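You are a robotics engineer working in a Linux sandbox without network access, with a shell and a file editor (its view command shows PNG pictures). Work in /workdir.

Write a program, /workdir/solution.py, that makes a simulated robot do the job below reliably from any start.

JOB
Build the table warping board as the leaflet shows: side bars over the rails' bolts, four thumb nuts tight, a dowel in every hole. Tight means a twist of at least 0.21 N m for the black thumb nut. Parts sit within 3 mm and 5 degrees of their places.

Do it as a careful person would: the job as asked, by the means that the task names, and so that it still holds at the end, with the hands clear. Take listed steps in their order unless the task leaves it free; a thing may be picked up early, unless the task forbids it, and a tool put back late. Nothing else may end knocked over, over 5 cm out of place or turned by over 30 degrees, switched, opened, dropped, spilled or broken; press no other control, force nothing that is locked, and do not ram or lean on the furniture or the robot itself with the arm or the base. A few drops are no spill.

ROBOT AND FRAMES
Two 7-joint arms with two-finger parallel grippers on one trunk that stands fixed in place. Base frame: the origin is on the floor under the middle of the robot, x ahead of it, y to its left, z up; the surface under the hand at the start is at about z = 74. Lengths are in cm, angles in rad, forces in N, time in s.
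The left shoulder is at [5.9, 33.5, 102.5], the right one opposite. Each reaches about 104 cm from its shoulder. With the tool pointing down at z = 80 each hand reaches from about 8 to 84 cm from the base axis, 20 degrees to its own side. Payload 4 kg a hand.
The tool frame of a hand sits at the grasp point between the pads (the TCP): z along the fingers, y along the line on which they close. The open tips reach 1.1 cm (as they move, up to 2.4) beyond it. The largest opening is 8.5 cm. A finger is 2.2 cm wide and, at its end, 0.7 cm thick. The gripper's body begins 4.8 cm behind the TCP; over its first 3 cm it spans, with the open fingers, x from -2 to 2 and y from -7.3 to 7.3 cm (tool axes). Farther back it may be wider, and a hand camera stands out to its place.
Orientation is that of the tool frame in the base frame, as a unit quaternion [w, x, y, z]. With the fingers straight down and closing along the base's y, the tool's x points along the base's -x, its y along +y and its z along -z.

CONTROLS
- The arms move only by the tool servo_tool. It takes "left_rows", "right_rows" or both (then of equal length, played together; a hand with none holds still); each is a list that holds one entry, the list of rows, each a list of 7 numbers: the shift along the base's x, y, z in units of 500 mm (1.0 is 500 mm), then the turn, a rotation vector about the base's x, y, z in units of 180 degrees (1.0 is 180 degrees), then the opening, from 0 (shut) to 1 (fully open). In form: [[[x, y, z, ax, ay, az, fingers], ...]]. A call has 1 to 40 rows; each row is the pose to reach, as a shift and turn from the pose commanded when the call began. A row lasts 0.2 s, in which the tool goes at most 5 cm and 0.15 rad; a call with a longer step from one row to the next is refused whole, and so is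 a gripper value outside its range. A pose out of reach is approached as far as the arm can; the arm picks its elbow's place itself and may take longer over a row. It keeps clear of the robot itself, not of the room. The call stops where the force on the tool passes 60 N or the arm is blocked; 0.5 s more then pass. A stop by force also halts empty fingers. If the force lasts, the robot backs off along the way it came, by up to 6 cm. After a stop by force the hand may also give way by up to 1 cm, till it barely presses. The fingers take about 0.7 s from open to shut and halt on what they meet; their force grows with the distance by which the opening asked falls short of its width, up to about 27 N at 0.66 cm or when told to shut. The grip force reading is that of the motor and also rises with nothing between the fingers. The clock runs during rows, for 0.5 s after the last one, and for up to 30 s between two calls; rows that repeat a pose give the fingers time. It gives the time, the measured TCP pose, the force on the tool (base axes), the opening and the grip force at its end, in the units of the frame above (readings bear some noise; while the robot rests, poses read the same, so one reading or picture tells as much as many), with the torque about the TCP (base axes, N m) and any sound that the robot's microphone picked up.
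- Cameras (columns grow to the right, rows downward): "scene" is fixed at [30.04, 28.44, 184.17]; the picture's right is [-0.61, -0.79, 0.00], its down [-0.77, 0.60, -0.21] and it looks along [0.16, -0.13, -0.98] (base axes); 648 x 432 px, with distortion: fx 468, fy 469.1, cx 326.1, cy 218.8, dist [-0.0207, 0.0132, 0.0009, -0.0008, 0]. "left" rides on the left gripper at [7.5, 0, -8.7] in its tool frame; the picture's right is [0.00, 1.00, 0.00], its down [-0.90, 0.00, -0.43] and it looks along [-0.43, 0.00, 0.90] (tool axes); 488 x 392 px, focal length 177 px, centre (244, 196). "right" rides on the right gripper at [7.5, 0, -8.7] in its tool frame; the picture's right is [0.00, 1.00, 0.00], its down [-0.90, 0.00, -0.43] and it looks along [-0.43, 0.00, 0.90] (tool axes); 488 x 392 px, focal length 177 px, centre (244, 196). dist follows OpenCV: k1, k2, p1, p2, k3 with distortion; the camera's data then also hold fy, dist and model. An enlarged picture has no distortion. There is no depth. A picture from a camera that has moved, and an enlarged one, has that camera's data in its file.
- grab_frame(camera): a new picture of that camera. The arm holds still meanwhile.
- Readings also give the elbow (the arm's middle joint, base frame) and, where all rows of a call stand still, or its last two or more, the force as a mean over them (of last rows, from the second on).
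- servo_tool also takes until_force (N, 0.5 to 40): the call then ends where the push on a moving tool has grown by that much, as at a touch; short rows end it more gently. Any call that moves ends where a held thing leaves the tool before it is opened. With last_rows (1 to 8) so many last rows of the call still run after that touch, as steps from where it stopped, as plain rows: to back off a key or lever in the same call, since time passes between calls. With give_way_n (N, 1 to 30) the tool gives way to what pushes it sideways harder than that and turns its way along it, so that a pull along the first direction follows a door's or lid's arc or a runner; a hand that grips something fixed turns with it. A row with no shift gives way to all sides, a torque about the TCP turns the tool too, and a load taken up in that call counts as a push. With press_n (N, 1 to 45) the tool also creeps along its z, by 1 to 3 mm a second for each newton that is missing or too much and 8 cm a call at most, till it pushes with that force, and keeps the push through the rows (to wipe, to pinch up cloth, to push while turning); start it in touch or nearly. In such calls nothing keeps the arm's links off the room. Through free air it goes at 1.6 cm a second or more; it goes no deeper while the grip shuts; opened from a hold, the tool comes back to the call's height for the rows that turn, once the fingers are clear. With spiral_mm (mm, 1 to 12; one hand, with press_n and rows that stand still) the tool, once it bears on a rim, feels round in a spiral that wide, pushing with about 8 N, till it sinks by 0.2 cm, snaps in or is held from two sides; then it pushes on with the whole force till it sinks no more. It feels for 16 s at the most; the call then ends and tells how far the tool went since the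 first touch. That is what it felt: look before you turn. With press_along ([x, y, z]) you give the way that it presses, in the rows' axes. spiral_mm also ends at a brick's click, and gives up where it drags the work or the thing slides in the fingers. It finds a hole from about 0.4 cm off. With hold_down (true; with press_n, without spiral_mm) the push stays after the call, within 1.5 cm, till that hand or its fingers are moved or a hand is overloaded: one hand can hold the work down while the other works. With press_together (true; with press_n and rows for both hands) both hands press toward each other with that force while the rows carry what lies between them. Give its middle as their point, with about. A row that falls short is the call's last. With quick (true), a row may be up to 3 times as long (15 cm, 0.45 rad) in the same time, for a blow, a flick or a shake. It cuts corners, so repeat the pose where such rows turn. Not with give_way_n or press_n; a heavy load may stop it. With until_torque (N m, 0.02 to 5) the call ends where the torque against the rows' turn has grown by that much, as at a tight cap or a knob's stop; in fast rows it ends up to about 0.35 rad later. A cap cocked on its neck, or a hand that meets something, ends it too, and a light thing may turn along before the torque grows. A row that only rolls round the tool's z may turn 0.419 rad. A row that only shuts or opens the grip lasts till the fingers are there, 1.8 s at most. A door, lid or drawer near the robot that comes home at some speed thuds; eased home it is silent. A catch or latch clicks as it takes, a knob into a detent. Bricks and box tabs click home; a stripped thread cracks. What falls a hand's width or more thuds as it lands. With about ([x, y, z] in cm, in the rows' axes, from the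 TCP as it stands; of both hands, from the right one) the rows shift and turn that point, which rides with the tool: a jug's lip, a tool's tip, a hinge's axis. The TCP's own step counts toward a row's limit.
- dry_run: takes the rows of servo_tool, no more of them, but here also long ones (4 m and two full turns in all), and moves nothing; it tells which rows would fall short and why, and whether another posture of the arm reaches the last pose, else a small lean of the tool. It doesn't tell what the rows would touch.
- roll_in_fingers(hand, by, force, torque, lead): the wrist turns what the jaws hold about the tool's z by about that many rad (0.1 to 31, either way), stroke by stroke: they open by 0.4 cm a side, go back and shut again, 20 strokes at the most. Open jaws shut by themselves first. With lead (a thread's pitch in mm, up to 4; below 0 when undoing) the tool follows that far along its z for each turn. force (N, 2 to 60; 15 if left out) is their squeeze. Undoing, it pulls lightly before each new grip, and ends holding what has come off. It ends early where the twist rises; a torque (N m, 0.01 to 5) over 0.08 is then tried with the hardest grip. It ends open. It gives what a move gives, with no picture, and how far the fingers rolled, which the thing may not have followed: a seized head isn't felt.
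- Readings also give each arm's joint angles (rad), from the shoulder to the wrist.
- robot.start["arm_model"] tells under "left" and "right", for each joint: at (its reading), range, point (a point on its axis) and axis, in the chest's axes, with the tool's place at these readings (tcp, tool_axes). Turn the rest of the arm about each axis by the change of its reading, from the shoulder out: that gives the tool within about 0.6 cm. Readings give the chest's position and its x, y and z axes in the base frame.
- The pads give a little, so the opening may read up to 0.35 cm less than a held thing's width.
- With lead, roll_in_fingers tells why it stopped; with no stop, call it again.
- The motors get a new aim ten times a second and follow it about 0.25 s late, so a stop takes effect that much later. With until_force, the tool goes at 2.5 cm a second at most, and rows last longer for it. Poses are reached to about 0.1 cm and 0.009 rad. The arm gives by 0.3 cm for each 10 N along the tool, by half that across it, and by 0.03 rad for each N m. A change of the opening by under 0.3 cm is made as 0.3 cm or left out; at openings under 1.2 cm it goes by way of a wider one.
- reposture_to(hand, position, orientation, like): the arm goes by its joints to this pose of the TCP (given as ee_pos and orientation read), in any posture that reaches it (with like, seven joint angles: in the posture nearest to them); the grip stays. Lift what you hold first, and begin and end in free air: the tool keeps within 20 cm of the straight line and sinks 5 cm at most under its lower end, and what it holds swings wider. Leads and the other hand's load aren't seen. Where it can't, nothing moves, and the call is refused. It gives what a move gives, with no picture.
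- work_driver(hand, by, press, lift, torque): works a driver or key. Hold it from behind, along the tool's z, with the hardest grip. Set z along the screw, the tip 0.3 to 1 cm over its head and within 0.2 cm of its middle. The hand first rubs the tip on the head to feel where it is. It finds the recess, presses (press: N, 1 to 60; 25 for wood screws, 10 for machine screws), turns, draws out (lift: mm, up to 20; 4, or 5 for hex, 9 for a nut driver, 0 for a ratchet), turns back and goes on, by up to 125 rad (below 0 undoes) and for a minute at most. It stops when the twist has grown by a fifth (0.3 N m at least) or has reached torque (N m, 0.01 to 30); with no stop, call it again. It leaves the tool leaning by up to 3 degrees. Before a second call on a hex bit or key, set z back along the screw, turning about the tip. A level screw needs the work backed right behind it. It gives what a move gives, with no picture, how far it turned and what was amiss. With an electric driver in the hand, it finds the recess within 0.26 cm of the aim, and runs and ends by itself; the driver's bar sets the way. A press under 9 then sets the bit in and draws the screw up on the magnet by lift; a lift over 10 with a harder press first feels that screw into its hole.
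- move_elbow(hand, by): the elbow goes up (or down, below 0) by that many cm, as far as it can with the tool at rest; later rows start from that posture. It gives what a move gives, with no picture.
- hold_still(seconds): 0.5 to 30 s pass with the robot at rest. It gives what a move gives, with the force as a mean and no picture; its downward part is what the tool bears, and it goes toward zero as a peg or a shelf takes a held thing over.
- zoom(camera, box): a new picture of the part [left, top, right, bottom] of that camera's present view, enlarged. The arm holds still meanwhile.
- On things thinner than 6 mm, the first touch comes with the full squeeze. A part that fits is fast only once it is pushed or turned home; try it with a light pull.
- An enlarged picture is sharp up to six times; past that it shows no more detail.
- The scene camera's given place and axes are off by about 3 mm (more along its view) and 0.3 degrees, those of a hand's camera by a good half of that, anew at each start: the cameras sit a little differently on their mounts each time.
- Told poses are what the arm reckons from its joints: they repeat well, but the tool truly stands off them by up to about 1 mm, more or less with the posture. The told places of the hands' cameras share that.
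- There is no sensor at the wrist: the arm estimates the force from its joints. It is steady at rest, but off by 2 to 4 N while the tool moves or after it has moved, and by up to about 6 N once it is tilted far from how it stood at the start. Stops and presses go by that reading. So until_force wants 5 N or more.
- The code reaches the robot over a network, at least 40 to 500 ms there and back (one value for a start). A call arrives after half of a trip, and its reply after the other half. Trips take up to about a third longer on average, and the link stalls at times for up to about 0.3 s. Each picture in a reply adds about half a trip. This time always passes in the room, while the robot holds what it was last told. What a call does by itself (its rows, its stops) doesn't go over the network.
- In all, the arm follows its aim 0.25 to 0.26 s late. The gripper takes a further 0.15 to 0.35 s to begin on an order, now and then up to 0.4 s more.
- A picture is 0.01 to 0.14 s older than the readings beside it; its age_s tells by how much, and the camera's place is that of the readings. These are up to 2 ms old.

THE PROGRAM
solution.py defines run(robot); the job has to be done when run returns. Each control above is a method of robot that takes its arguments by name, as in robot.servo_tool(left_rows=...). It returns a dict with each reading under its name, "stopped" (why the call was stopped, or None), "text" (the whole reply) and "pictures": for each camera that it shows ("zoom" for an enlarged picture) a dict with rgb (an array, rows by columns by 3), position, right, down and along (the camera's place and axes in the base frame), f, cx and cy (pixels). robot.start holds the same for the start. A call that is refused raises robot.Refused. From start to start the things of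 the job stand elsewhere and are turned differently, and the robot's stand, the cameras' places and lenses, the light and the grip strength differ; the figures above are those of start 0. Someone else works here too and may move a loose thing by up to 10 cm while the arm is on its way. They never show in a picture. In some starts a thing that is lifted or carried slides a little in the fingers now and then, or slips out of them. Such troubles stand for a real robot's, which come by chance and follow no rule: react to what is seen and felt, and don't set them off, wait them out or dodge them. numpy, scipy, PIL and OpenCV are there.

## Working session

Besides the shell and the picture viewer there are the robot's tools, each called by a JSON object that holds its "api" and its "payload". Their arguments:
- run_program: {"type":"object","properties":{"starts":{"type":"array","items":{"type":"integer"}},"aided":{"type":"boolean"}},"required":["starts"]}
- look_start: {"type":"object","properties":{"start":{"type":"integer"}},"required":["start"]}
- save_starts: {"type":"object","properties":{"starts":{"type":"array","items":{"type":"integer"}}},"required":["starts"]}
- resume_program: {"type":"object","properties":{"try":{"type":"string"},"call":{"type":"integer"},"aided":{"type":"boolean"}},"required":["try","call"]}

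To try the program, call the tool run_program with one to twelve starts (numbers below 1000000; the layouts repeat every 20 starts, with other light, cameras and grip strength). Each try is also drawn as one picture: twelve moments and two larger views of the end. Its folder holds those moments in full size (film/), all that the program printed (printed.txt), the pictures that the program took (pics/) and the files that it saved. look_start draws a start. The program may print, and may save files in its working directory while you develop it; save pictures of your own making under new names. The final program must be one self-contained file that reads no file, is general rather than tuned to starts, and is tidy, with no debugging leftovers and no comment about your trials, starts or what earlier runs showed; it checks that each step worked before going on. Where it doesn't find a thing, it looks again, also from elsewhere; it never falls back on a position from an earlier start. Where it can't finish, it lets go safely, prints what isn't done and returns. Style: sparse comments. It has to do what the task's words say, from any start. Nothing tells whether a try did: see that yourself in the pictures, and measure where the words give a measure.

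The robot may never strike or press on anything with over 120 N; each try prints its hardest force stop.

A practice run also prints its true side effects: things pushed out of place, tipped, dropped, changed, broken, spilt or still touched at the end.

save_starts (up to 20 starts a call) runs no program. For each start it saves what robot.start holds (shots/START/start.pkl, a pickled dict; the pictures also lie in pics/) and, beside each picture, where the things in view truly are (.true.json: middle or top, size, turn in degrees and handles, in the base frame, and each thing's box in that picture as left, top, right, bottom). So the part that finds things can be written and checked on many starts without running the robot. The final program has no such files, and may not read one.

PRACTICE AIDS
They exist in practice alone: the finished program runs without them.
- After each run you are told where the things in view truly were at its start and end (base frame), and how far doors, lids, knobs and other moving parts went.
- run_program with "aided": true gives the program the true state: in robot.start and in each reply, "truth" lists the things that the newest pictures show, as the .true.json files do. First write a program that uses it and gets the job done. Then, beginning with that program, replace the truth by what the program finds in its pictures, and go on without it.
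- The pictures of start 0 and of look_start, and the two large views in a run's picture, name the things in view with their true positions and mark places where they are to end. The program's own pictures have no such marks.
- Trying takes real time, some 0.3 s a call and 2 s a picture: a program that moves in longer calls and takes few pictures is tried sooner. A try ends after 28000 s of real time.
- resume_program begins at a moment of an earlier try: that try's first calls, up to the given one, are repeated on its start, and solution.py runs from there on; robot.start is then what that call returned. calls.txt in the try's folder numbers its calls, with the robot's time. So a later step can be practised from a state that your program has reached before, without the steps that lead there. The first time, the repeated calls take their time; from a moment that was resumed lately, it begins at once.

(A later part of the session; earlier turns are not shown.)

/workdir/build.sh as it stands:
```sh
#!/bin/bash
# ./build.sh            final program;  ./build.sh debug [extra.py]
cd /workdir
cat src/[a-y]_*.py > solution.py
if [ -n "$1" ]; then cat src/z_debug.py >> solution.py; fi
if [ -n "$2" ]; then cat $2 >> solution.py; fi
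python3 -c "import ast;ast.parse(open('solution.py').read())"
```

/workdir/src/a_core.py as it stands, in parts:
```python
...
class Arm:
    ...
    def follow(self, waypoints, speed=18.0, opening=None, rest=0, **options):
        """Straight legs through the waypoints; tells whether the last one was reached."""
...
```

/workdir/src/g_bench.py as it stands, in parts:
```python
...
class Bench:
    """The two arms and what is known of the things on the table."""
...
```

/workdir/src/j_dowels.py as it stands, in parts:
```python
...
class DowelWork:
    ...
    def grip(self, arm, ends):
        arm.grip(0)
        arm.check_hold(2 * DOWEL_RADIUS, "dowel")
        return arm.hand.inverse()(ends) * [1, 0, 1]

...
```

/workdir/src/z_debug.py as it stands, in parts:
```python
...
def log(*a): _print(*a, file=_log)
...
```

```bash
cd /workdir; W=150 ./lg 038_start5 | grep -v "^carry\|^frame\|^follow\|^settled\|^nut?" | head -30;  grep -A6 "^drag nut" runs/038_start5/log.txt | cut -c1-130 | head -16
```

```text
STATE 2
nut 1 [33.04  9.51 75.8 ] 0.91
nut 2 [33.02  9.54 75.08] 0.0 0.86
plan left 3.4 [34.09 10.71 76.66] [228. -45.   0.] -0.79 -0.7 239.0 [41.24 15.59 73.94] 0.0
drag nut left [33.3   9.82 78.04  3.14  0.    0.  ] [2.83 2.83 0.  ] 10.50523169447679
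nut 1 [35.24 11.57 75.65] 1.0
nut 2 [35.24 11.62 75.04] 0.0 0.91
plan left 4.2 [35.24 11.62 76.85] [129.   0.   0.] 0.0 0.61 225.0 [30.52 38.22 76.4 ] None
nut 3 [-0.   -0.04 -0.06] 0.9405940594059405
in hand [ 0.03 -0.03 -0.08] 0.003 0.98 [-1.44 -1.42  3.57]
bolt [0.02 0.05 0.  ] 0.8
nut down -0.3820437180359817
in hand [-0.01 -0.    0.02] 0.005 1.0 [-0.03 -0.05  2.04]
nut 1 [30.53 38.26 78.41] 0.88
nut 2 [30.5  38.28 77.87] 0.018 0.89
on bolt [-0.02  0.07  2.02]
>> nuts done
drag nut left [33.3   9.82 78.04  3.14  0.    0.  ] [2.83 2.83 0.  ] 10.50523169447679
  [808] l [33.31  9.87 79.19] [180.   -0.1  -0.1] F [-0.9 -0.6 -0.9] M [0.13, -0.15, -0.09] w 0.0 j [ 0.6  0.6 -0.1  2.1  0.2  0.5
  [811] l [33.36  9.82 77.88] [180.    0.   -0.1] F [-1.4 -0.5  0.1] M [-0.02, -0.1, -0.15] w 0.0 j [ 0.6  0.6 -0.1  2.1  0.2  0.4
  [812] l [33.36  9.82 77.88] [180.    0.   -0.1] F [-1.5 -0.1  0.2] M [-0.03, -0.18, -0.21] w 0.0 j [ 0.6  0.6 -0.1  2.1  0.2  0.
  [813] l [33.35  9.83 77.88] [180.    0.   -0.1] F [-2.2  0.7  4.6] M [-0.06, -0.16, -0.19] w 0.0 j [ 0.6  0.6 -0.1  2.1  0.2  0.
  [816] l [36.05 12.62 77.91] [179.9  -0.3   0.2] F [-4.1 -1.7  7.7] M [0.16, 0.07, -0.17] w 0.0 j [ 0.5  0.6 -0.2  2.1  0.2  0.4 
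  [817] l [36.21 12.66 80.66] [180.    0.    0.1] F [-1.7 -0.1  1.4] M [-0.02, -0.24, -0.15] w 0.0 j [ 0.5  0.5 -0.2  2.1  0.2  0.
```

```bash
cd /workdir && cp -r src bak/src_038 && cat tmp/t12.py; cat src/h_frame.py
```

```text
# forced dowel drops
_rng = np.random.default_rng()
_fresh = [False]
_draw = DowelWork.draw
def _dr(self, *a):
    held = _draw(self, *a); _fresh[0] = _rng.random() < 0.3; return held
DowelWork.draw = _dr
_carry = Bench.carry
def _drop_carry(self, arm, load, routes, skip=None):
    if not _fresh[0]:
        return _carry(self, arm, load, routes, skip)
    _fresh[0] = False
    f = arm.follow
    def g(poses, **k):
        if len(poses) < 3: return f(poses, **k)
        n = _rng.integers(1, len(poses) - 1)
        log('FORCED DROP', n, len(poses))
        f(poses[:n], **k); f(poses[n:n + 4], opening=2.2, **k)
        return f(poses[n + 4:] if n + 4 < len(poses) else poses[-1:], opening=0, **k)
    arm.follow = g
    try: _carry(self, arm, load, routes, skip)
    finally: del arm.follow
Bench.carry = _drop_carry


class FrameWork:
    """Lays out the rails and sets the side bars over their bolts."""

    def __init__(self, bench):
        self.bench, self.arm, self.beams = bench, bench.left, bench.beams
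        self.site, self.unfinished = None, None
        self.laid, self.homes, self.trim = [], {}, np.zeros(3)

    def build(self):
        bench = self.bench
        ground = Ground(TABLE)
        for view in bench.survey():
            ground.add(view)
        bench.find_rack()
        bench.spot_nuts(bench.lookout(bench.rack.mean(0) - [8, 0, 0]))
        attempt(lambda: calibrate(self.arm, bench.locate("right"), CLEAR_HEIGHT), bench.let_go, 3)
        head = bench.locate("head")
        self.site = choose_site(ground, head, bench.rack, bench.arms)
        log("site", self.site.pos, np.degrees(self.site.yaw))
        if "left" in self.beams and self.beams["left"].pos[1] < self.beams["right"].pos[1]:
            self.beams.update(left=self.beams["right"], right=self.beams["left"])
        for _ in range(16):
            if attempt(self.advance, bench.let_go, 8):
                bench.backdrop = ground.backdrop(head, self.site.pos[0] + 4)
                return
        raise Trouble("the frame does not come together")

    def advance(self):
        """Does the next thing that the frame lacks; tells whether it is complete."""
        bench = self.bench
        if self.unfinished:
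            bench.locate(self.unfinished[0])
            self.shift(*self.unfinished)
        in_place = "foot" in self.beams and bench.foot_errors().max() < 1
        if not (in_place and bench.measure_frame(bench.view_frame(self.arm), self.laid)):
            for name in ("head", "foot", *self.laid):
                bench.locate(name)
        self.laid = [name for name in self.laid if self.seated(name)]
        loose = [name for name in BAR_PLACES if name not in self.laid]
        amiss = self.rail_amiss()
        if amiss:
            rails = np.vstack([self.beams[rail](HEAD.spine()) for rail in ("head", "foot")] + [amiss[1](HEAD.spine())])
            for name in loose:
                if name in self.homes and apart(bench.locate(name)(BAR.spine())[:, None], rails).min() < 4.5:
                    return self.shift(name, self.homes[name])
            return self.shift(*amiss)
        if loose:
            name = loose[0]
            self.homes.setdefault(name, bench.locate(name))
            first, second = self.bolts(name)
            self.shift(name, Pose.flat((first + second) / 2, np.arctan2(*(first - second)[1::-1])), True)
        return not loose

    def bolts(self, bar):
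        return np.array([self.beams[rail](BAR_PLACES[bar].pos * [1, 0, 0]) for rail in ("head", "foot")])

    def seated(self, bar):
        ends = self.beams[bar]([[-12, 0, 0], [12, 0, 0]])
        return apart(ends[:, None], self.bolts(bar)).min(0).max() < 0.3 and ends[:, 2].max() < TABLE + 0.6

    def rail_amiss(self):
        """A rail that is not in its place, with that place; None if both are."""
        head = self.beams["head"]
        if not self.laid and (apart(head(HEAD.corners), self.site(HEAD.corners)).max() > 0.7 or head.tilt > 0.012):
            return "head", self.site
        along, across = self.bench.foot_errors()
        if along < 0.15 and across < (0.08, 0.14, 0.25)[len(self.laid)]:
            return None
        if max(along, across) < 0.4 and not self.homes:
            self.trim -= 0.6 * ((head.inverse() * self.beams["foot"]).pos - FOOT_PLACE.pos) * [1, 1, 0]
        return "foot", head * FOOT_PLACE * Pose.flat(self.trim, 0)

    def shift(self, name, goal, over_bolts=False):
        """Takes a beam to its goal."""
        arm, shape, pose = self.arm, SHAPES[name], self.beams[name]
        self.unfinished = name, goal, over_bolts
        goals = [goal, goal * Pose.flat([0, 0, 0], PI)] if shape is BAR else [goal]
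        yaws = arm.yaw_near(pose.pos, pose.yaw, PI) + np.array([-PI, 0, PI])

        def strain(option):
            turn = wrap(option[1].yaw - pose.yaw) + option[2]
            ends = option[0] - arm.easy_yaw(pose.pos), option[0] + turn - arm.easy_yaw(goal.pos)
            return np.abs(ends).max() + 0.2 * abs(turn)

        yaw, goal, extra = min(itertools.product(yaws, goals, (0, -2 * PI, 2 * PI)), key=strain)
        held = self.pick(name, yaw)
        end = arm.pose_for(goal, held, yaw + wrap(goal.yaw - pose.yaw) + extra)
        if name == "foot" and self.laid:
            arm.go(end, speed=2)
        else:
            self.carry(name, held, end)
            held = arm.hand.inverse() * fit_held_beam(arm.look(arm.pos - UP, 9), shape, arm.hand * held)
            self.set_down(shape, goal, held, over_bolts)
        self.beams[name], self.unfinished = goal, None
        if over_bolts:
            self.laid.append(name)
        arm.grip(5.0)
        arm.rise(5)

    def pick(self, name, yaw):
        """Grips a beam by its middle, or near that where there is more room; gives its pose in the hand."""
        arm, shape, pose = self.arm, SHAPES[name], self.beams[name]
        pose = pose if pose.tilt > 0.02 else Pose.flat(pose.pos, pose.yaw)
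        axes = pose.axes @ tool_axes((PI * round(wrap(yaw - pose.yaw) / PI), 0, 0))
        angles, obstacles = tool_angles(axes, yaw), self.bench.obstacles(skip=name)

        def worth(option):
            tips = pose([option[0], 0, 0.85])
            reach = arm.reach_margin(tips + tip_depth(4) * UP, angles)
            return min(clearance(hand_skin(option[1]), tips, angles, obstacles), reach, 0.3) - 0.02 * abs(option[0])

        offset, opening = max(itertools.product((0, 2, -2, 4, -4, 6, -6), (5.6, 4.7)), key=worth)
        tips = pose([offset, 0, 0.85])
        grasp = tips - tip_depth(4) * axes[:, 2]
        arm.go(np.r_[grasp - 3 * axes[:, 2], angles], CLEAR_HEIGHT, opening=opening)
        if not shows(arm.look(tips, 9), shape, pose):
            raise Trouble(f"the {shape.name} has moved")
        if arm.lower(grasp, speed=2.5, force=8) > 0.4:
            raise Trouble(f"something is in the way at the {shape.name}")
        arm.grip(0)
        arm.check_hold(4.0, shape.name)
        held = arm.hand.inverse() * pose
        return Pose(held.pos * [1, 0, 1], np.round(held.axes))

    def carry(self, name, held, end):
        """Carries a beam to above its goal, and turns it where the frame leaves room."""
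        arm, shape = self.arm, SHAPES[name]
        start, legs = np.r_[arm.aim[:4], 0, 0], []
        turning = abs(end[3] - start[3]) > 0.7
        if turning or abs(end[1] - start[1]) > 15:
            x, y = (self.site([0, -16, 0]) if turning else end)[:2]
            legs = [np.r_[x, start[1:]], np.r_[x, y, start[2:]], np.r_[x, y, end[2:]]]
        along = np.arange(-shape.length / 2, shape.length / 2 + 0.1)
        try:
            self.bench.carry(arm, held([(x, y, 0) for x in along for y in (-2, 2)]), [[start, *legs, end]], name)
        finally:
            self.beams[name] = Pose.flat(at_height(arm.hand(held.pos), TABLE), (arm.hand * held).yaw)

    def set_down(self, shape, goal, held, over_bolts):
        arm = self.arm
        target = arm.pose_for(goal, held)
        hover = 0.4 + (BOLT_TOP - LAP) * over_bolts
        arm.settle(target + [0, 0, hover, 0, 0, 0], held(shape.spine()[[0, -1]]), 0.05, speed=6)
        gap = arm.lower(target[2] - 0.3, speed=1.2) - 0.3
        log("down", gap)
        for _ in range(2):
            if over_bolts and arm.pos[2] > target[2] + 0.4:
                arm.move(press_n=10, spiral_mm=3, rest=2)
                log("spiral", arm.pos[2] - target[2])
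```

```bash
cd /workdir && cat > tmp/t16.py <<'EOF'

# forced drops of everything, whole job
_rng = np.random.default_rng()
_carry = Bench.carry
_count = [0, 0, 0]
def _drop_carry(self, arm, load, routes, skip=None):
    kind = 0 if skip else 1 if arm.width > 2 else 2
    if _rng.random() > (0.25, 0.35, 0.15)[kind] or _count[kind] >= (2, 3, 4)[kind]:
        return _carry(self, arm, load, routes, skip)
    f = arm.follow
    done = [False]
    def g(poses, **k):
        if len(poses) < 4 or done[0]: return f(poses, **k)
        done[0] = True; _count[kind] += 1
        n = _rng.integers(1, len(poses) - 1)
        log('FORCED DROP', skip or ('', 'nut', 'dowel')[kind], n, len(poses))
        f(poses[:n], **k); f(poses[n:n + 4], opening=(5.0, 3.6, 2.2)[kind], **k)
        if kind == 2: return f(poses[n + 4:] if n + 4 < len(poses) else poses[-1:], opening=0, **k)
        arm.follow([arm.aim + [0, 0, 3, 0, 0, 0]]); arm.grip(0)
        return False
    arm.follow = g
    try: _carry(self, arm, load, routes, skip)
    finally: del arm.follow
Bench.carry = _drop_carry
EOF
./build.sh d tmp/t16.py
```

```text
(no output)
```

{"api": "run_program", "payload": {"starts": [103,107,114,119], "aided": true}}

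```text
start 103: the program ran to its end; ended at 3238 s after 1560 calls; force stops 0; side effects: none; picture: runs/039_start103/film.png
truly, at the start (base frame, cm): head rail middle [57.4, 15.7, 75.7], turned -108.0 degrees; foot rail middle [46.7, 40.6, 76.3], turned 3.0 degrees; side bar middle [46.3, 47.6, 75.8], turned -87.0 degrees; side bar middle [47.0, 56.8, 75.8], turned -77.0 degrees; birch dowel middle [44.6, -10.0, 80.3], turned -90.0 degrees; birch dowel middle [44.6, -14.5, 80.3], turned -90.0 degrees; birch dowel middle [44.6, -19.0, 80.3], turned -90.0 degrees; birch dowel middle [44.6, -23.5, 80.3], turned -90.0 degrees; birch dowel middle [49.1, -10.0, 80.3], turned -90.0 degrees; birch dowel middle [49.1, -14.5, 80.3], turned -90.0 degrees; birch dowel middle [49.1, -19.0, 80.3], turned -90.0 degrees; birch dowel middle [49.1, -23.5, 80.3], turned -90.0 degrees; birch dowel middle [53.6, -10.0, 80.3], turned -90.0 degrees; birch dowel middle [53.6, -14.5, 80.3], turned -90.0 degrees; birch dowel middle [53.6, -19.0, 80.3], turned -90.0 degrees; birch dowel middle [53.6, -23.5, 80.3], turned -90.0 degrees
truly, at the end (base frame, cm): head rail middle [57.6, 15.5, 75.7], turned -90.0 degrees; foot rail middle [33.6, 15.5, 75.7], turned -91.0 degrees; side bar middle [45.5, -0.6, 75.2], turned -90.0 degrees; side bar middle [45.7, 31.5, 75.2], turned -90.0 degrees; birch dowel middle [33.5, 7.5, 80.1], turned 1.0 degrees; birch dowel middle [39.1, 31.4, 80.1], turned -41.0 degrees; birch dowel middle [52.3, 31.4, 80.1], turned -39.0 degrees; birch dowel middle [43.3, -0.5, 80.1], turned -62.0 degrees; birch dowel middle [57.7, 20.5, 80.1], turned -99.0 degrees; birch dowel middle [43.5, 31.4, 80.1], turned -44.0 degrees; birch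 dowel middle [47.9, 31.4, 80.1], turned -41.0 degrees; birch dowel middle [47.7, -0.6, 80.1], turned -64.0 degrees; birch dowel middle [57.6, 25.4, 80.1], turned -58.0 degrees; birch dowel middle [57.6, 15.5, 80.1], turned -65.0 degrees; birch dowel middle [52.1, -0.6, 80.1], turned -70.0 degrees; birch dowel middle [38.8, -0.8, 80.1], turned -57.0 degrees

start 107: the program ran to its end; ended at 2549 s after 950 calls; force stops 0; side effects: none; picture: runs/039_start107/film.png
truly, at the start (base frame, cm): head rail middle [52.0, 11.8, 75.7], turned -121.0 degrees; foot rail middle [45.2, 35.9, 76.3], turned -3.0 degrees; side bar middle [45.5, 42.9, 75.8], turned -93.0 degrees; side bar middle [45.2, 52.8, 75.8], turned 95.0 degrees; birch dowel middle [44.5, -15.7, 80.3], turned -90.0 degrees; birch dowel middle [44.5, -20.2, 80.3], turned -90.0 degrees; birch dowel middle [44.5, -24.7, 80.3], turned -90.0 degrees; birch dowel middle [44.5, -29.2, 80.3], turned -90.0 degrees; birch dowel middle [49.0, -15.7, 80.3], turned -90.0 degrees; birch dowel middle [49.0, -20.2, 80.3], turned -90.0 degrees; birch dowel middle [49.0, -24.7, 80.3], turned -90.0 degrees; birch dowel middle [49.0, -29.2, 80.3], turned -90.0 degrees; birch dowel middle [53.5, -15.7, 80.3], turned -90.0 degrees; birch dowel middle [53.5, -20.2, 80.3], turned -90.0 degrees; birch dowel middle [53.5, -24.7, 80.3], turned -90.0 degrees; birch dowel middle [53.5, -29.2, 80.3], turned -90.0 degrees
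truly, at the end (base frame, cm): head rail middle [52.1, 10.4, 75.7], turned -90.0 degrees; foot rail middle [28.1, 10.4, 75.7], turned -91.0 degrees; side bar middle [40.0, -5.6, 75.2], turned -90.0 degrees; side bar middle [40.2, 26.4, 75.2], turned 90.0 degrees; birch dowel middle [52.1, 10.4, 80.1], turned -72.0 degrees; birch dowel middle [28.0, 2.3, 80.1], turned 91.0 degrees; birch dowel middle [38.0, 26.3, 80.1], turned -41.0 degrees; birch dowel middle [33.3, -5.6, 80.1], turned -160.0 degrees; birch dowel middle [52.1, 15.4, 80.1], turned -65.0 degrees; birch dowel middle [46.8, 26.4, 80.1], turned -48.0 degrees; birch dowel middle [33.6, 26.3, 80.1], turned -36.0 degrees; birch dowel middle [42.1, -5.6, 80.1], turned -59.0 degrees; birch dowel middle [52.1, 20.5, 80.1], turned -60.0 degrees; birch dowel middle [42.4, 26.4, 80.1], turned -47.0 degrees; birch dowel middle [37.7, -5.6, 80.1], turned -60.0 degrees; birch dowel middle [46.6, -5.6, 80.1], turned -61.0 degrees

start 114: the program ran to its end; ended at 2333 s after 1048 calls; force stops 0; side effects: none; picture: runs/039_start114/film.png
truly, at the start (base frame, cm): head rail middle [54.8, 25.5, 75.7], turned -87.0 degrees; foot rail middle [44.7, 50.0, 76.3], turned 179.0 degrees; side bar middle [42.5, 58.4, 75.8], turned -87.0 degrees; side bar middle [42.2, 65.4, 75.8], turned -87.0 degrees; birch dowel middle [44.5, -0.7, 80.3], turned -90.0 degrees; birch dowel middle [44.5, -5.2, 80.3], turned -90.0 degrees; birch dowel middle [44.5, -9.7, 80.3], turned -90.0 degrees; birch dowel middle [44.5, -14.2, 80.3], turned -90.0 degrees; birch dowel middle [49.0, -0.7, 80.3], turned -90.0 degrees; birch dowel middle [49.0, -5.2, 80.3], turned -90.0 degrees; birch dowel middle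 [49.0, -9.7, 80.3], turned -90.0 degrees; birch dowel middle [49.0, -14.2, 80.3], turned -90.0 degrees; birch dowel middle [53.5, -0.7, 80.3], turned -90.0 degrees; birch dowel middle [53.5, -5.2, 80.3], turned -90.0 degrees; birch dowel middle [53.5, -9.7, 80.3], turned -90.0 degrees; birch dowel middle [53.5, -14.2, 80.3], turned -90.0 degrees
truly, at the end (base frame, cm): head rail middle [54.7, 25.6, 75.7], turned -87.0 degrees; foot rail middle [30.9, 24.0, 75.7], turned -87.0 degrees; side bar middle [43.8, 8.8, 75.2], turned -86.0 degrees; side bar middle [41.8, 40.8, 75.2], turned -86.0 degrees; birch dowel middle [54.7, 25.6, 80.1], turned -68.0 degrees; birch dowel middle [31.3, 16.0, 80.1], turned -63.0 degrees; birch dowel middle [39.6, 40.7, 80.1], turned -29.0 degrees; birch dowel middle [45.9, 9.0, 80.1], turned -71.0 degrees; birch dowel middle [54.4, 30.6, 80.1], turned 122.0 degrees; birch dowel middle [48.4, 41.2, 80.1], turned -38.0 degrees; birch dowel middle [35.2, 40.4, 80.1], turned -31.0 degrees; birch dowel middle [41.5, 8.7, 80.1], turned -65.0 degrees; birch dowel middle [54.1, 35.5, 80.1], turned -52.0 degrees; birch dowel middle [44.0, 40.9, 80.1], turned -40.0 degrees; birch dowel middle [50.3, 9.2, 80.1], turned -73.0 degrees; birch dowel middle [37.2, 8.4, 80.1], turned -12.0 degrees

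start 119: the program ran to its end; ended at 2317 s after 1093 calls; force stops 0; side effects: none; picture: runs/039_start119/film.png
truly, at the start (base frame, cm): head rail middle [48.2, 20.1, 75.7], turned 88.0 degrees; foot rail middle [46.4, 46.1, 76.3], turned 178.0 degrees; side bar middle [45.4, 53.9, 75.8], turned -90.0 degrees; side bar middle [40.0, 63.4, 75.8], turned 87.0 degrees; birch dowel middle [39.5, -5.7, 80.3], turned -90.0 degrees; birch dowel middle [39.5, -10.2, 80.3], turned -90.0 degrees; birch dowel middle [39.5, -14.7, 80.3], turned -90.0 degrees; birch dowel middle [39.5, -19.2, 80.3], turned -90.0 degrees; birch dowel middle [44.0, -5.7, 80.3], turned -90.0 degrees; birch dowel middle [44.0, -10.2, 80.3], turned -90.0 degrees; birch dowel middle [44.0, -14.7, 80.3], turned -90.0 degrees; birch dowel middle [44.0, -19.2, 80.3], turned -90.0 degrees; birch dowel middle [48.5, -5.7, 80.3], turned -90.0 degrees; birch dowel middle [48.5, -10.2, 80.3], turned -90.0 degrees; birch dowel middle [48.5, -14.7, 80.3], turned -90.0 degrees; birch dowel middle [48.5, -19.2, 80.3], turned -90.0 degrees
truly, at the end (base frame, cm): head rail middle [54.5, 20.5, 75.7], turned -91.0 degrees; foot rail middle [30.5, 21.0, 75.7], turned -91.0 degrees; side bar middle [42.2, 4.7, 75.2], turned -91.0 degrees; side bar middle [42.8, 36.7, 75.2], turned 89.0 degrees; birch dowel middle [54.6, 20.5, 80.1], turned -43.0 degrees; birch dowel middle [30.3, 13.0, 80.1], turned 124.0 degrees; birch dowel middle [35.6, 4.8, 80.1], turned -67.0 degrees; birch dowel middle [40.0, 4.7, 80.1], turned -64.0 degrees; birch dowel middle [54.6, 25.6, 80.1], turned -53.0 degrees; birch dowel middle [36.2, 36.9, 80.1], turned -34.0 degrees; birch dowel middle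 [45.0, 36.7, 80.1], turned -34.0 degrees; birch dowel middle [44.4, 4.7, 80.1], turned -65.0 degrees; birch dowel middle [54.7, 30.5, 80.1], turned -74.0 degrees; birch dowel middle [40.6, 36.7, 80.1], turned -39.0 degrees; birch dowel middle [49.4, 36.6, 80.1], turned -37.0 degrees; birch dowel middle [48.8, 4.6, 80.1], turned -66.0 degrees
```

```bash
cd /workdir; for s in 103 107 114 119; do echo "== $s"; C=50 ./ev 039_start$s; done; cat src/b_beams.py
```

```text
== 103
spiral -0.08221217145795379;DROP nut 7 22;!the load is not in the fingers;DROP nut 3 22;!the load is not in the fingers;DROP nut 12 18;!the load is not in the fingers;DROP dowel 5 14;!the load is not in the fingers;to stand right 2.8 [50.01  2.59 76.84  4.8   0.65 ;DROP dowel 4 25;!the load is not in the fingers;to stand right 2.8 [48.88  3.71 76.82  4.93  0.65 ;DROP dowel 18 23;!the load is not in the fingers;unwound [-0.02  0.06 -0.    1.56  0.    1.52  0.02;to stand right 2.8 [48.48 13.07 76.82  2.19  0.65 ;set down -0.0923707225663577;!the load is not in the fingers;!the fallen dowel has moved;!the dowel has moved;unwound [-0.15  0.07 -0.14  1.55  0.01  1.52  0.01;to stand right 2.8 [50.14 19.76 76.83  3.37  0.65 ;DROP dowel 1 31;!the load is not in the fingers;to stand right 2.8 [43.61 18.93 76.86  3.27  0.65 ;!the fallen dowel has moved;drag left [46.39 26.56 77.72  1.67  0.    0.  ] [ ;to stand right 1.9 [40.45 26.4  76.59  3.24  0.9  ;set down -0.05239804856657315;!the load is not in the fingers;unwound [-0.09  0.07 -0.08  1.55  0.01  1.52  0.01;to stand right 2.8 [38.21  7.5  78.79  6.34  0.65 ;set down 1.1994247422181132;unwound [ 0.03  0.06  0.05  1.56 -0.01  1.52  0.02;!the dowel has moved;unwound [ 0.02  0.06  0.04  1.56 -0.    1.52  0.02;!the dowel has moved;
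== 107
DROP foot 4 39;!the load is not in the fingers;DROP right 25 31;!the load is not in the fingers;unwound [-0.02  0.07 -0.01  1.55  0.    1.53  0.02;DROP dowel 3 5;!the load is not in the fingers;drag left [48.64 10.3  77.62  3.2   0.    0.  ] [-;drag left [48.61  5.3  77.64  3.2   0.    0.  ] [-;drag left [47.01  5.21 77.63  3.2   0.    0.  ] [-;to lie right 1.9 [47.16  6.51 76.8   4.77  0.5   0;set down -0.0020759473902529635;to stand right 2.8 [42.33  6.04 76.69  5.22  0.78 ;set down -0.04134877698771788;unwound [ 0.08  0.06  0.11  1.56 -0.01  1.52  0.03;DROP dowel 3 5;!the load is not in the fingers;to stand left 2.8 [34.54 -6.08 78.97  1.14  0.65  ;set down 0.0551126288994368;
== 114
DROP nut 10 26;!the load is not in the fingers;DROP dowel 2 4;!the load is not in the fingers;to stand left 2.8 [45.54 39.88 78.95  1.52  0.5   ;set down 0.05905606885146142;DROP dowel 1 4;!the load is not in the fingers;to lie right 2.8 [48.01 27.19 77.05  3.46  0.65  0;set down 0.37943626115968243;to stand right 2.8 [45.45 20.53 76.63  5.27  0.78 ;set down 0.02518832993935405;unwound [-0.12  0.07 -0.12  1.55  0.01  1.53  0.01;!the dowel has moved;DROP dowel 9 22;!the load is not in the fingers;drag right [40.3  -1.78 78.16  2.94  0.    0.  ] [;to stand left 1.9 [39.06 -6.96 77.35  4.51  0.65  ;set down 0.027521427892949646;DROP dowel 1 6;!the load is not in the fingers;to lie left 2.8 [38.07 19.85 76.53  1.13  0.    0.;set down 0.007257473243782897;to stand right 2.8 [44.88 21.72 76.7   5.28  0.65 ;set down -0.010657717096748343;unwound [-0.01  0.06  0.01  1.56  0.    1.52  0.02;
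== 119
spiral 0.06520116595773118;DROP nut 12 14;!the load is not in the fingers;DROP nut 11 25;!the load is not in the fingers;drag nut left [34.06 11.05 79.19  2.36  0.    0.  ;DROP dowel 6 16;!the load is not in the fingers;to stand right 2.8 [48.08  9.6  76.61  5.08  0.78 ;set down -0.08446071922858778;DROP dowel 2 5;unwound [ 0.05  0.06  0.07  1.56 -0.    1.52  0.02;!a load could not be brought along its way;unwound [ 0.08  0.06  0.11  1.56 -0.    1.52  0.03;to lie left 2.8 [45.37 25.49 76.56  3.76  0.    0.;set down -0.13397449377534087;to stand right 2.8 [44.8  16.34 76.63  5.19  0.78 ;set down -0.03969277482659095;DROP dowel 1 4;!the load is not in the fingers;DROP dowel 10 14;!the load is not in the fingers;to lie left 2.8 [36.74 20.1  76.69  1.56  0.    0.;set down 0.009049534372323365;to stand right 2.8 [44.22 17.18 76.61  5.19  0.78 ;unwound [ 0.04  0.06  0.07  1.56 -0.    1.52  0.02;set down -0.07331391862798853;unwound [-0.03  0.06 -0.01  1.56  0.    1.52  0.02;


TABLE, BOARD = 74.0, 0.6
THICK, LAP, BOLT_TOP, HOLE_RADIUS = 2.4, 1.2, 3.4, 0.62


class Shape:
    """Edges of a wooden part as points with outward normals; the origin is the middle of its underside."""

    def __init__(self, name, length, holes):
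        self.name, self.length = name, length
        self.holes = np.array([[x, y, THICK] for x, y in holes])
        self.points, self.normals, self.drops = np.zeros((0, 3)), np.zeros((0, 3)), np.zeros(0)
        self.groups = np.zeros(0, int)
        for k, hole in enumerate(self.holes):
            self.add_circle(hole, HOLE_RADIUS, k)

    @property
    def corners(self):
        return np.array([[x * self.length / 2, y, THICK] for x in (-1, 1) for y in (-2, 2)])

    @property
    def uppermost(self):
        """The edge points that stay in view once the frame is put together."""
        return (self.points[:, 2] == THICK) & (self.groups != -3)

    @property
    def telling(self):
        """The laps of a rail or the bolt holes of a bar."""
        return ~self.uppermost & (self.groups != -2)

    def spine(self, pitch=1.0):
        return np.array([[x, 0, THICK] for x in np.arange(2 - self.length / 2, self.length / 2 - 1.9, pitch)])

    def add(self, points, normals, drop, group):
        self.points = np.vstack([self.points, points])
        self.normals = np.vstack([self.normals, np.broadcast_to(normals, points.shape)])
        self.drops = np.r_[self.drops, np.full(len(points), drop)]
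        self.groups = np.r_[self.groups, np.full(len(points), group)]

    def add_circle(self, centre, radius, group):
        around = circle(int(40 * radius))
        self.add(centre + radius * around, -around, 0.0, group)

    def add_line(self, start, end, normal, pitch=0.6, group=-1):
        count = int(np.linalg.norm(np.subtract(end, start)) / pitch) + 1
        self.add(np.linspace(start, end, count), normal, start[2], group)


def rail_shape(name, holes):
    shape = Shape(name, 36.0, [(x, 0) for x in holes])
    for side in (-1, 1):
        shape.add_line([-13.5, 2 * side, THICK], [13.5, 2 * side, THICK], [0, side, 0])
        shape.add_line([18 * side, -1.6, LAP], [18 * side, 1.6, LAP], [side, 0, 0], 0.25, -2)
        for end in (-1, 1):
            shape.add_line([15 * end, 2 * side, LAP], [17.7 * end, 2 * side, LAP], [0, side, 0], 0.4)
    return shape


def bar_shape():
    shape = Shape("side bar", 28.0, [(x, 0) for x in (-6.6, -2.2, 2.2, 6.6)])
    for side in (-1, 1):
        shape.add_line([-13.6, 2 * side, THICK], [13.6, 2 * side, THICK], [0, side, 0])
        shape.add_line([14 * side, -1.6, THICK], [14 * side, 1.6, THICK], [side, 0, 0], 0.25, -2)
        shape.add_circle(np.array([12 * side, 0, THICK]), 0.37, -3)
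    return shape


HEAD, FOOT, BAR = rail_shape("head rail", (-10, -5, 0)), rail_shape("foot rail", (8,)), bar_shape()


def find_holes(view, z):
    """Dark round spots in wood."""
    step = 0.15
    grid = view.patch(z, step)
    rgb = np.nan_to_num(view.sample(grid))
    light = wood_light(rgb)
    around = ring_mean(light, 0.9 / step, 1.4 / step)
    response = 1 - (ring_mean(light, 0, 0.45 / step) + 2) / (around + 2)
    wood = ring_mean(redness(blurred(rgb, 1.0)) > 0.22, 0.9 / step, 1.4 / step)
    return grid[peaks(response * (wood > 0.9), 0.2, 13)][:40]


def edge_contrast(view, shape, poses, gap):
    """For each pose and edge point, how clearly wood ends there (up to 1); NaN out of view."""
    light = wood_light(view.rgb)
    light = np.dstack([light, redness(blurred(view.rgb, 1.0))])
    sides = [view.sample(np.stack([pose(shape.points + s * gap * shape.normals) for pose in poses]), light)
             for s in (-1, 1)]
    step = (sides[0][..., 0] - sides[1][..., 0]) / (np.abs(sides[0][..., 0]) + 5)
    return np.clip(step / 0.3, -0.3, 1) * (sides[0][..., 1] > 0.2)


def match(view, shape, poses, gap):
    """Agreement of the outline, the ends and the holes with the picture, for each pose."""
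    contrast = np.nan_to_num(edge_contrast(view, shape, poses, gap), nan=0.3)
    parts = [shape.groups == -1, shape.groups == -2, shape.groups >= 0]
    return sum(weight * contrast[:, part].mean(1) for weight, part in zip((0.45, 0.15, 0.4), parts))


def shows(view, shape, pose):
    """Whether the part of a beam that should be in the picture is there."""
    contrast = edge_contrast(view, shape, [pose], 0.25)[0][view.in_front(pose(shape.points))]
    log("shows", np.nanmean(contrast).round(2))
    return np.nanmean(contrast) > 0.5


def best_of(view, shape, poses, gap):
    scores = np.concatenate([match(view, shape, poses[k:k + 4000], gap) for k in range(0, len(poses), 4000)])
    return poses[int(np.argmax(scores))]


def best_near(view, shape, pose, reach=0.6, step=0.15):
    """The best match on a grid of small shifts and turns."""
    shifts = np.arange(-reach, reach + 1e-6, step)
    poses = [pose * Pose.flat([x, y, 0], a / 14) for x, y, a in itertools.product(shifts, repeat=3)]
    return best_of(view, shape, poses, 1.2 * step)


def edge_pixels(view, shape, pose, reach, use=None):
    """Finds the edges within reach of where the pose puts them: indices and pixels."""
    eye = pose.inverse()(view.origin) - shape.points
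    face = shape.drops * np.sum(eye * shape.normals, 1) / eye[:, 2]
    offsets = np.linspace(-1, 1, 41) * (reach + 0.06)
    lines = pose(shape.points[:, None] + offsets[:, None] * shape.normals[:, None])
    rgb = view.sample(lines)
    light = wood_light(rgb)
    pixel = np.linalg.norm(eye, axis=1).mean() / view.f
    found, good = steepest(-light, offsets, pixel)
    good &= redness(rgb[:, :5].mean(1)) > 0.2
    good &= (light[:, :8].mean(1) - light[:, -8:].mean(1) > 0.1 * light[:, :8].mean(1))
    good &= (face < -0.02) | (face > reach + 0.1) | (shape.drops == 0)
    if use is not None:
        good &= use
    index = np.flatnonzero(good)
    return index, view.project(pose(shape.points[index] + found[index, None] * shape.normals[index]))


def edge_errors(view, shape, pose, index, pixels):
    eye, rays = pose.inverse()(view.origin), view.rays(pixels) @ pose.axes
    points = shape.points[index]
    hits = eye + rays * ((points[:, 2] - eye[2]) / rays[:, 2])[:, None]
    return np.sum((hits - points) * shape.normals[index], 1)


LEVEL = np.array([1.0, 1.0, 0.1, 0.0003, 0.0003, 0.1])
ON_TABLE = LEVEL * [1, 1, 0.01, 1, 1, 1]


def fit_edges(view, shape, pose, freedom=LEVEL, use=None, reaches=(0.25, 0.12, 0.08)):
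    """Refines a pose; freedom gives the expected size of each of its errors. Also returns the edge points that fit.

    Blur makes wood look a little wider or narrower, so that is fitted as well."""
    pixel = np.linalg.norm(view.origin - pose.pos) / view.f
    start, change, noise, freedom = pose, np.zeros(7), max(0.4 * pixel, 0.015), np.r_[freedom, 0.5 * pixel]
    for reach in reaches:
        index, pixels = edge_pixels(view, shape, pose, max(reach, 1.5 * pixel), use)

        def errors(values):
            return (edge_errors(view, shape, start.nudged(values[:6]), index, pixels) - values[6]) / noise

        change = least_squares(lambda v: np.r_[soften(errors(v) / max(reach / 0.1, 1)), v / freedom], change,
                               x_scale=[1, 1, 1, 0.1, 0.1, 0.1, 1], max_nfev=25).x
        pose = start.nudged(change[:6])
    return pose, np.isin(np.arange(len(shape.points)), index[np.abs(errors(change)) < 2.5])


def find_beams(view, shape, base_z):
    """Poses of the parts of this shape in a picture with their scores, best first."""
    anchors = shape.holes[:max(1, len(shape.holes) // 2 + 1)] * [1, 1, 0]
    guesses = [Pose.flat(at_height(hole, base_z), yaw) * Pose.flat(-anchor, 0)
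               for hole in find_holes(view, base_z + THICK) for anchor in anchors
               for yaw in np.arange(0, 2 * PI, 0.035)]
    if not guesses:
        return []
    scores = np.concatenate([match(view, shape, guesses[k:k + 4000], 0.35) for k in range(0, len(guesses), 4000)])
    found = []
    for k in np.argsort(-scores)[:300]:
        if scores[k] > 0.4 and len(found) < 5 and all(np.linalg.norm(guesses[k].pos - p.pos) > 2 for p in found):
            found.append(guesses[k])
    results = []
    for pose in found:
        pose = best_near(view, shape, pose, 0.3)
        pose, _ = fit_edges(view, shape, pose, LEVEL * [1, 1, 5, 1, 1, 1], reaches=(0.3, 0.2))
        results.append((match(view, shape, [pose], 0.25)[0], pose))
    return sorted(results, key=lambda result: -result[0])


def borne_out(shape, inliers):
    holes = np.mean([inliers[shape.groups == k].mean() > 0.5 for k in range(len(shape.holes))])
    return inliers[(shape.groups == -1) & shape.uppermost].mean() > 0.55 and holes > 0.6


def best_leaning(view, shape, pose):
    """The best match among poses that may also be raised and tilted."""
    rng = np.random.default_rng(0)
    for share, gap in ((1.0, 0.7), (0.6, 0.5), (0.3, 0.3), (0.12, 0.2)):
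        changes = share * rng.normal(size=(3000, 6)) * [2.5, 1.2, 1.5, 0.1, 0.07, 0.07]
        pose = best_of(view, shape, [pose] + [pose.nudged(change) for change in changes], gap)
    return pose


def fit_beam(view, shape, guess, covered):
    """The exact pose of a beam near a guess, or None if the picture doesn't bear it out."""
    guess = best_near(view, shape, Pose.flat(at_height(guess.pos, TABLE) if covered else guess.pos, guess.yaw))
    if covered:
        pose, inliers = fit_edges(view, shape, guess, ON_TABLE, shape.uppermost)
        return pose if borne_out(shape, inliers) else None
    fits = [fit_edges(view, shape, guess, np.array([1, 1, 0.5, 0.001, 0.05, 0.1]))]
    if fits[0][1][shape.uppermost].mean() < 0.85:
        fits.append(fit_edges(view, shape, best_leaning(view, shape, guess), np.array([1, 1, 0.5, 0.05, 0.05, 0.1])))
    pose, inliers = max(fits, key=lambda fit: fit[1].mean() - 0.2 * fit[0].tilt)
    return pose if borne_out(shape, inliers) and inliers[shape.telling].mean() > 0.15 else None


def fit_held_beam(view, shape, pose):
    """The pose of a beam in the fingers, where it may have slid or swung."""
    pivot = Pose.flat([0, 0, THICK - 0.8], 0)
    for steps in ([0], np.arange(-5, 6)):
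        trials = [(pose * pivot).nudged([0.2 * x, 0, -0.15 * z, 0, 0.025 * swing, 0]) * pivot.inverse()
                  for x, z, swing in itertools.product(steps, repeat=3)]
        found, inliers = fit_edges(view, shape, best_of(view, shape, trials, 0.15),
                                   np.array([0.3, 0.1, 0.3, 0.004, 0.04, 0.01]), reaches=(0.2, 0.1, 0.06))
        local = (found(shape.points) - view.tcp) @ view.tool
        shown = (local[:, 0] > 1.3) & (local[:, 0] < 9.8)
        log("held", inliers[shown].mean(), (pose.inverse() * found).pos, found.tilt)
        if inliers[shown].mean() > 0.8:
            return found
    if inliers[shown].mean() < 0.5:
        raise Trouble(f"the {shape.name} cannot be made out in the fingers")
    return found
```

```bash
cd /workdir && ls && cat build.sh && wc -l src/*.py && grep -n "log(" src/[a-y]_*.py | wc -l
```

```text
bak
build.sh
ev
lg
lib0.py
mk
pics
runs
shots
solution.py
src
start0
tmp
#!/bin/bash
# ./build.sh            final program;  ./build.sh debug [extra.py]
cd /workdir
cat src/[a-y]_*.py > solution.py
if [ -n "$1" ]; then cat src/z_debug.py >> solution.py; fi
if [ -n "$2" ]; then cat $2 >> solution.py; fi
python3 -c "import ast;ast.parse(open('solution.py').read())"
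   385 src/a_core.py
   144 src/a_image.py
   231 src/b_beams.py
    32 src/c_calib.py
   120 src/d_nuts.py
   124 src/e_dowels.py
   142 src/f_plan.py
   244 src/g_bench.py
   151 src/h_frame.py
   329 src/i_nuts.py
   333 src/j_dowels.py
    17 src/k_run.py
    54 src/z_debug.py
  2306 total
48
```

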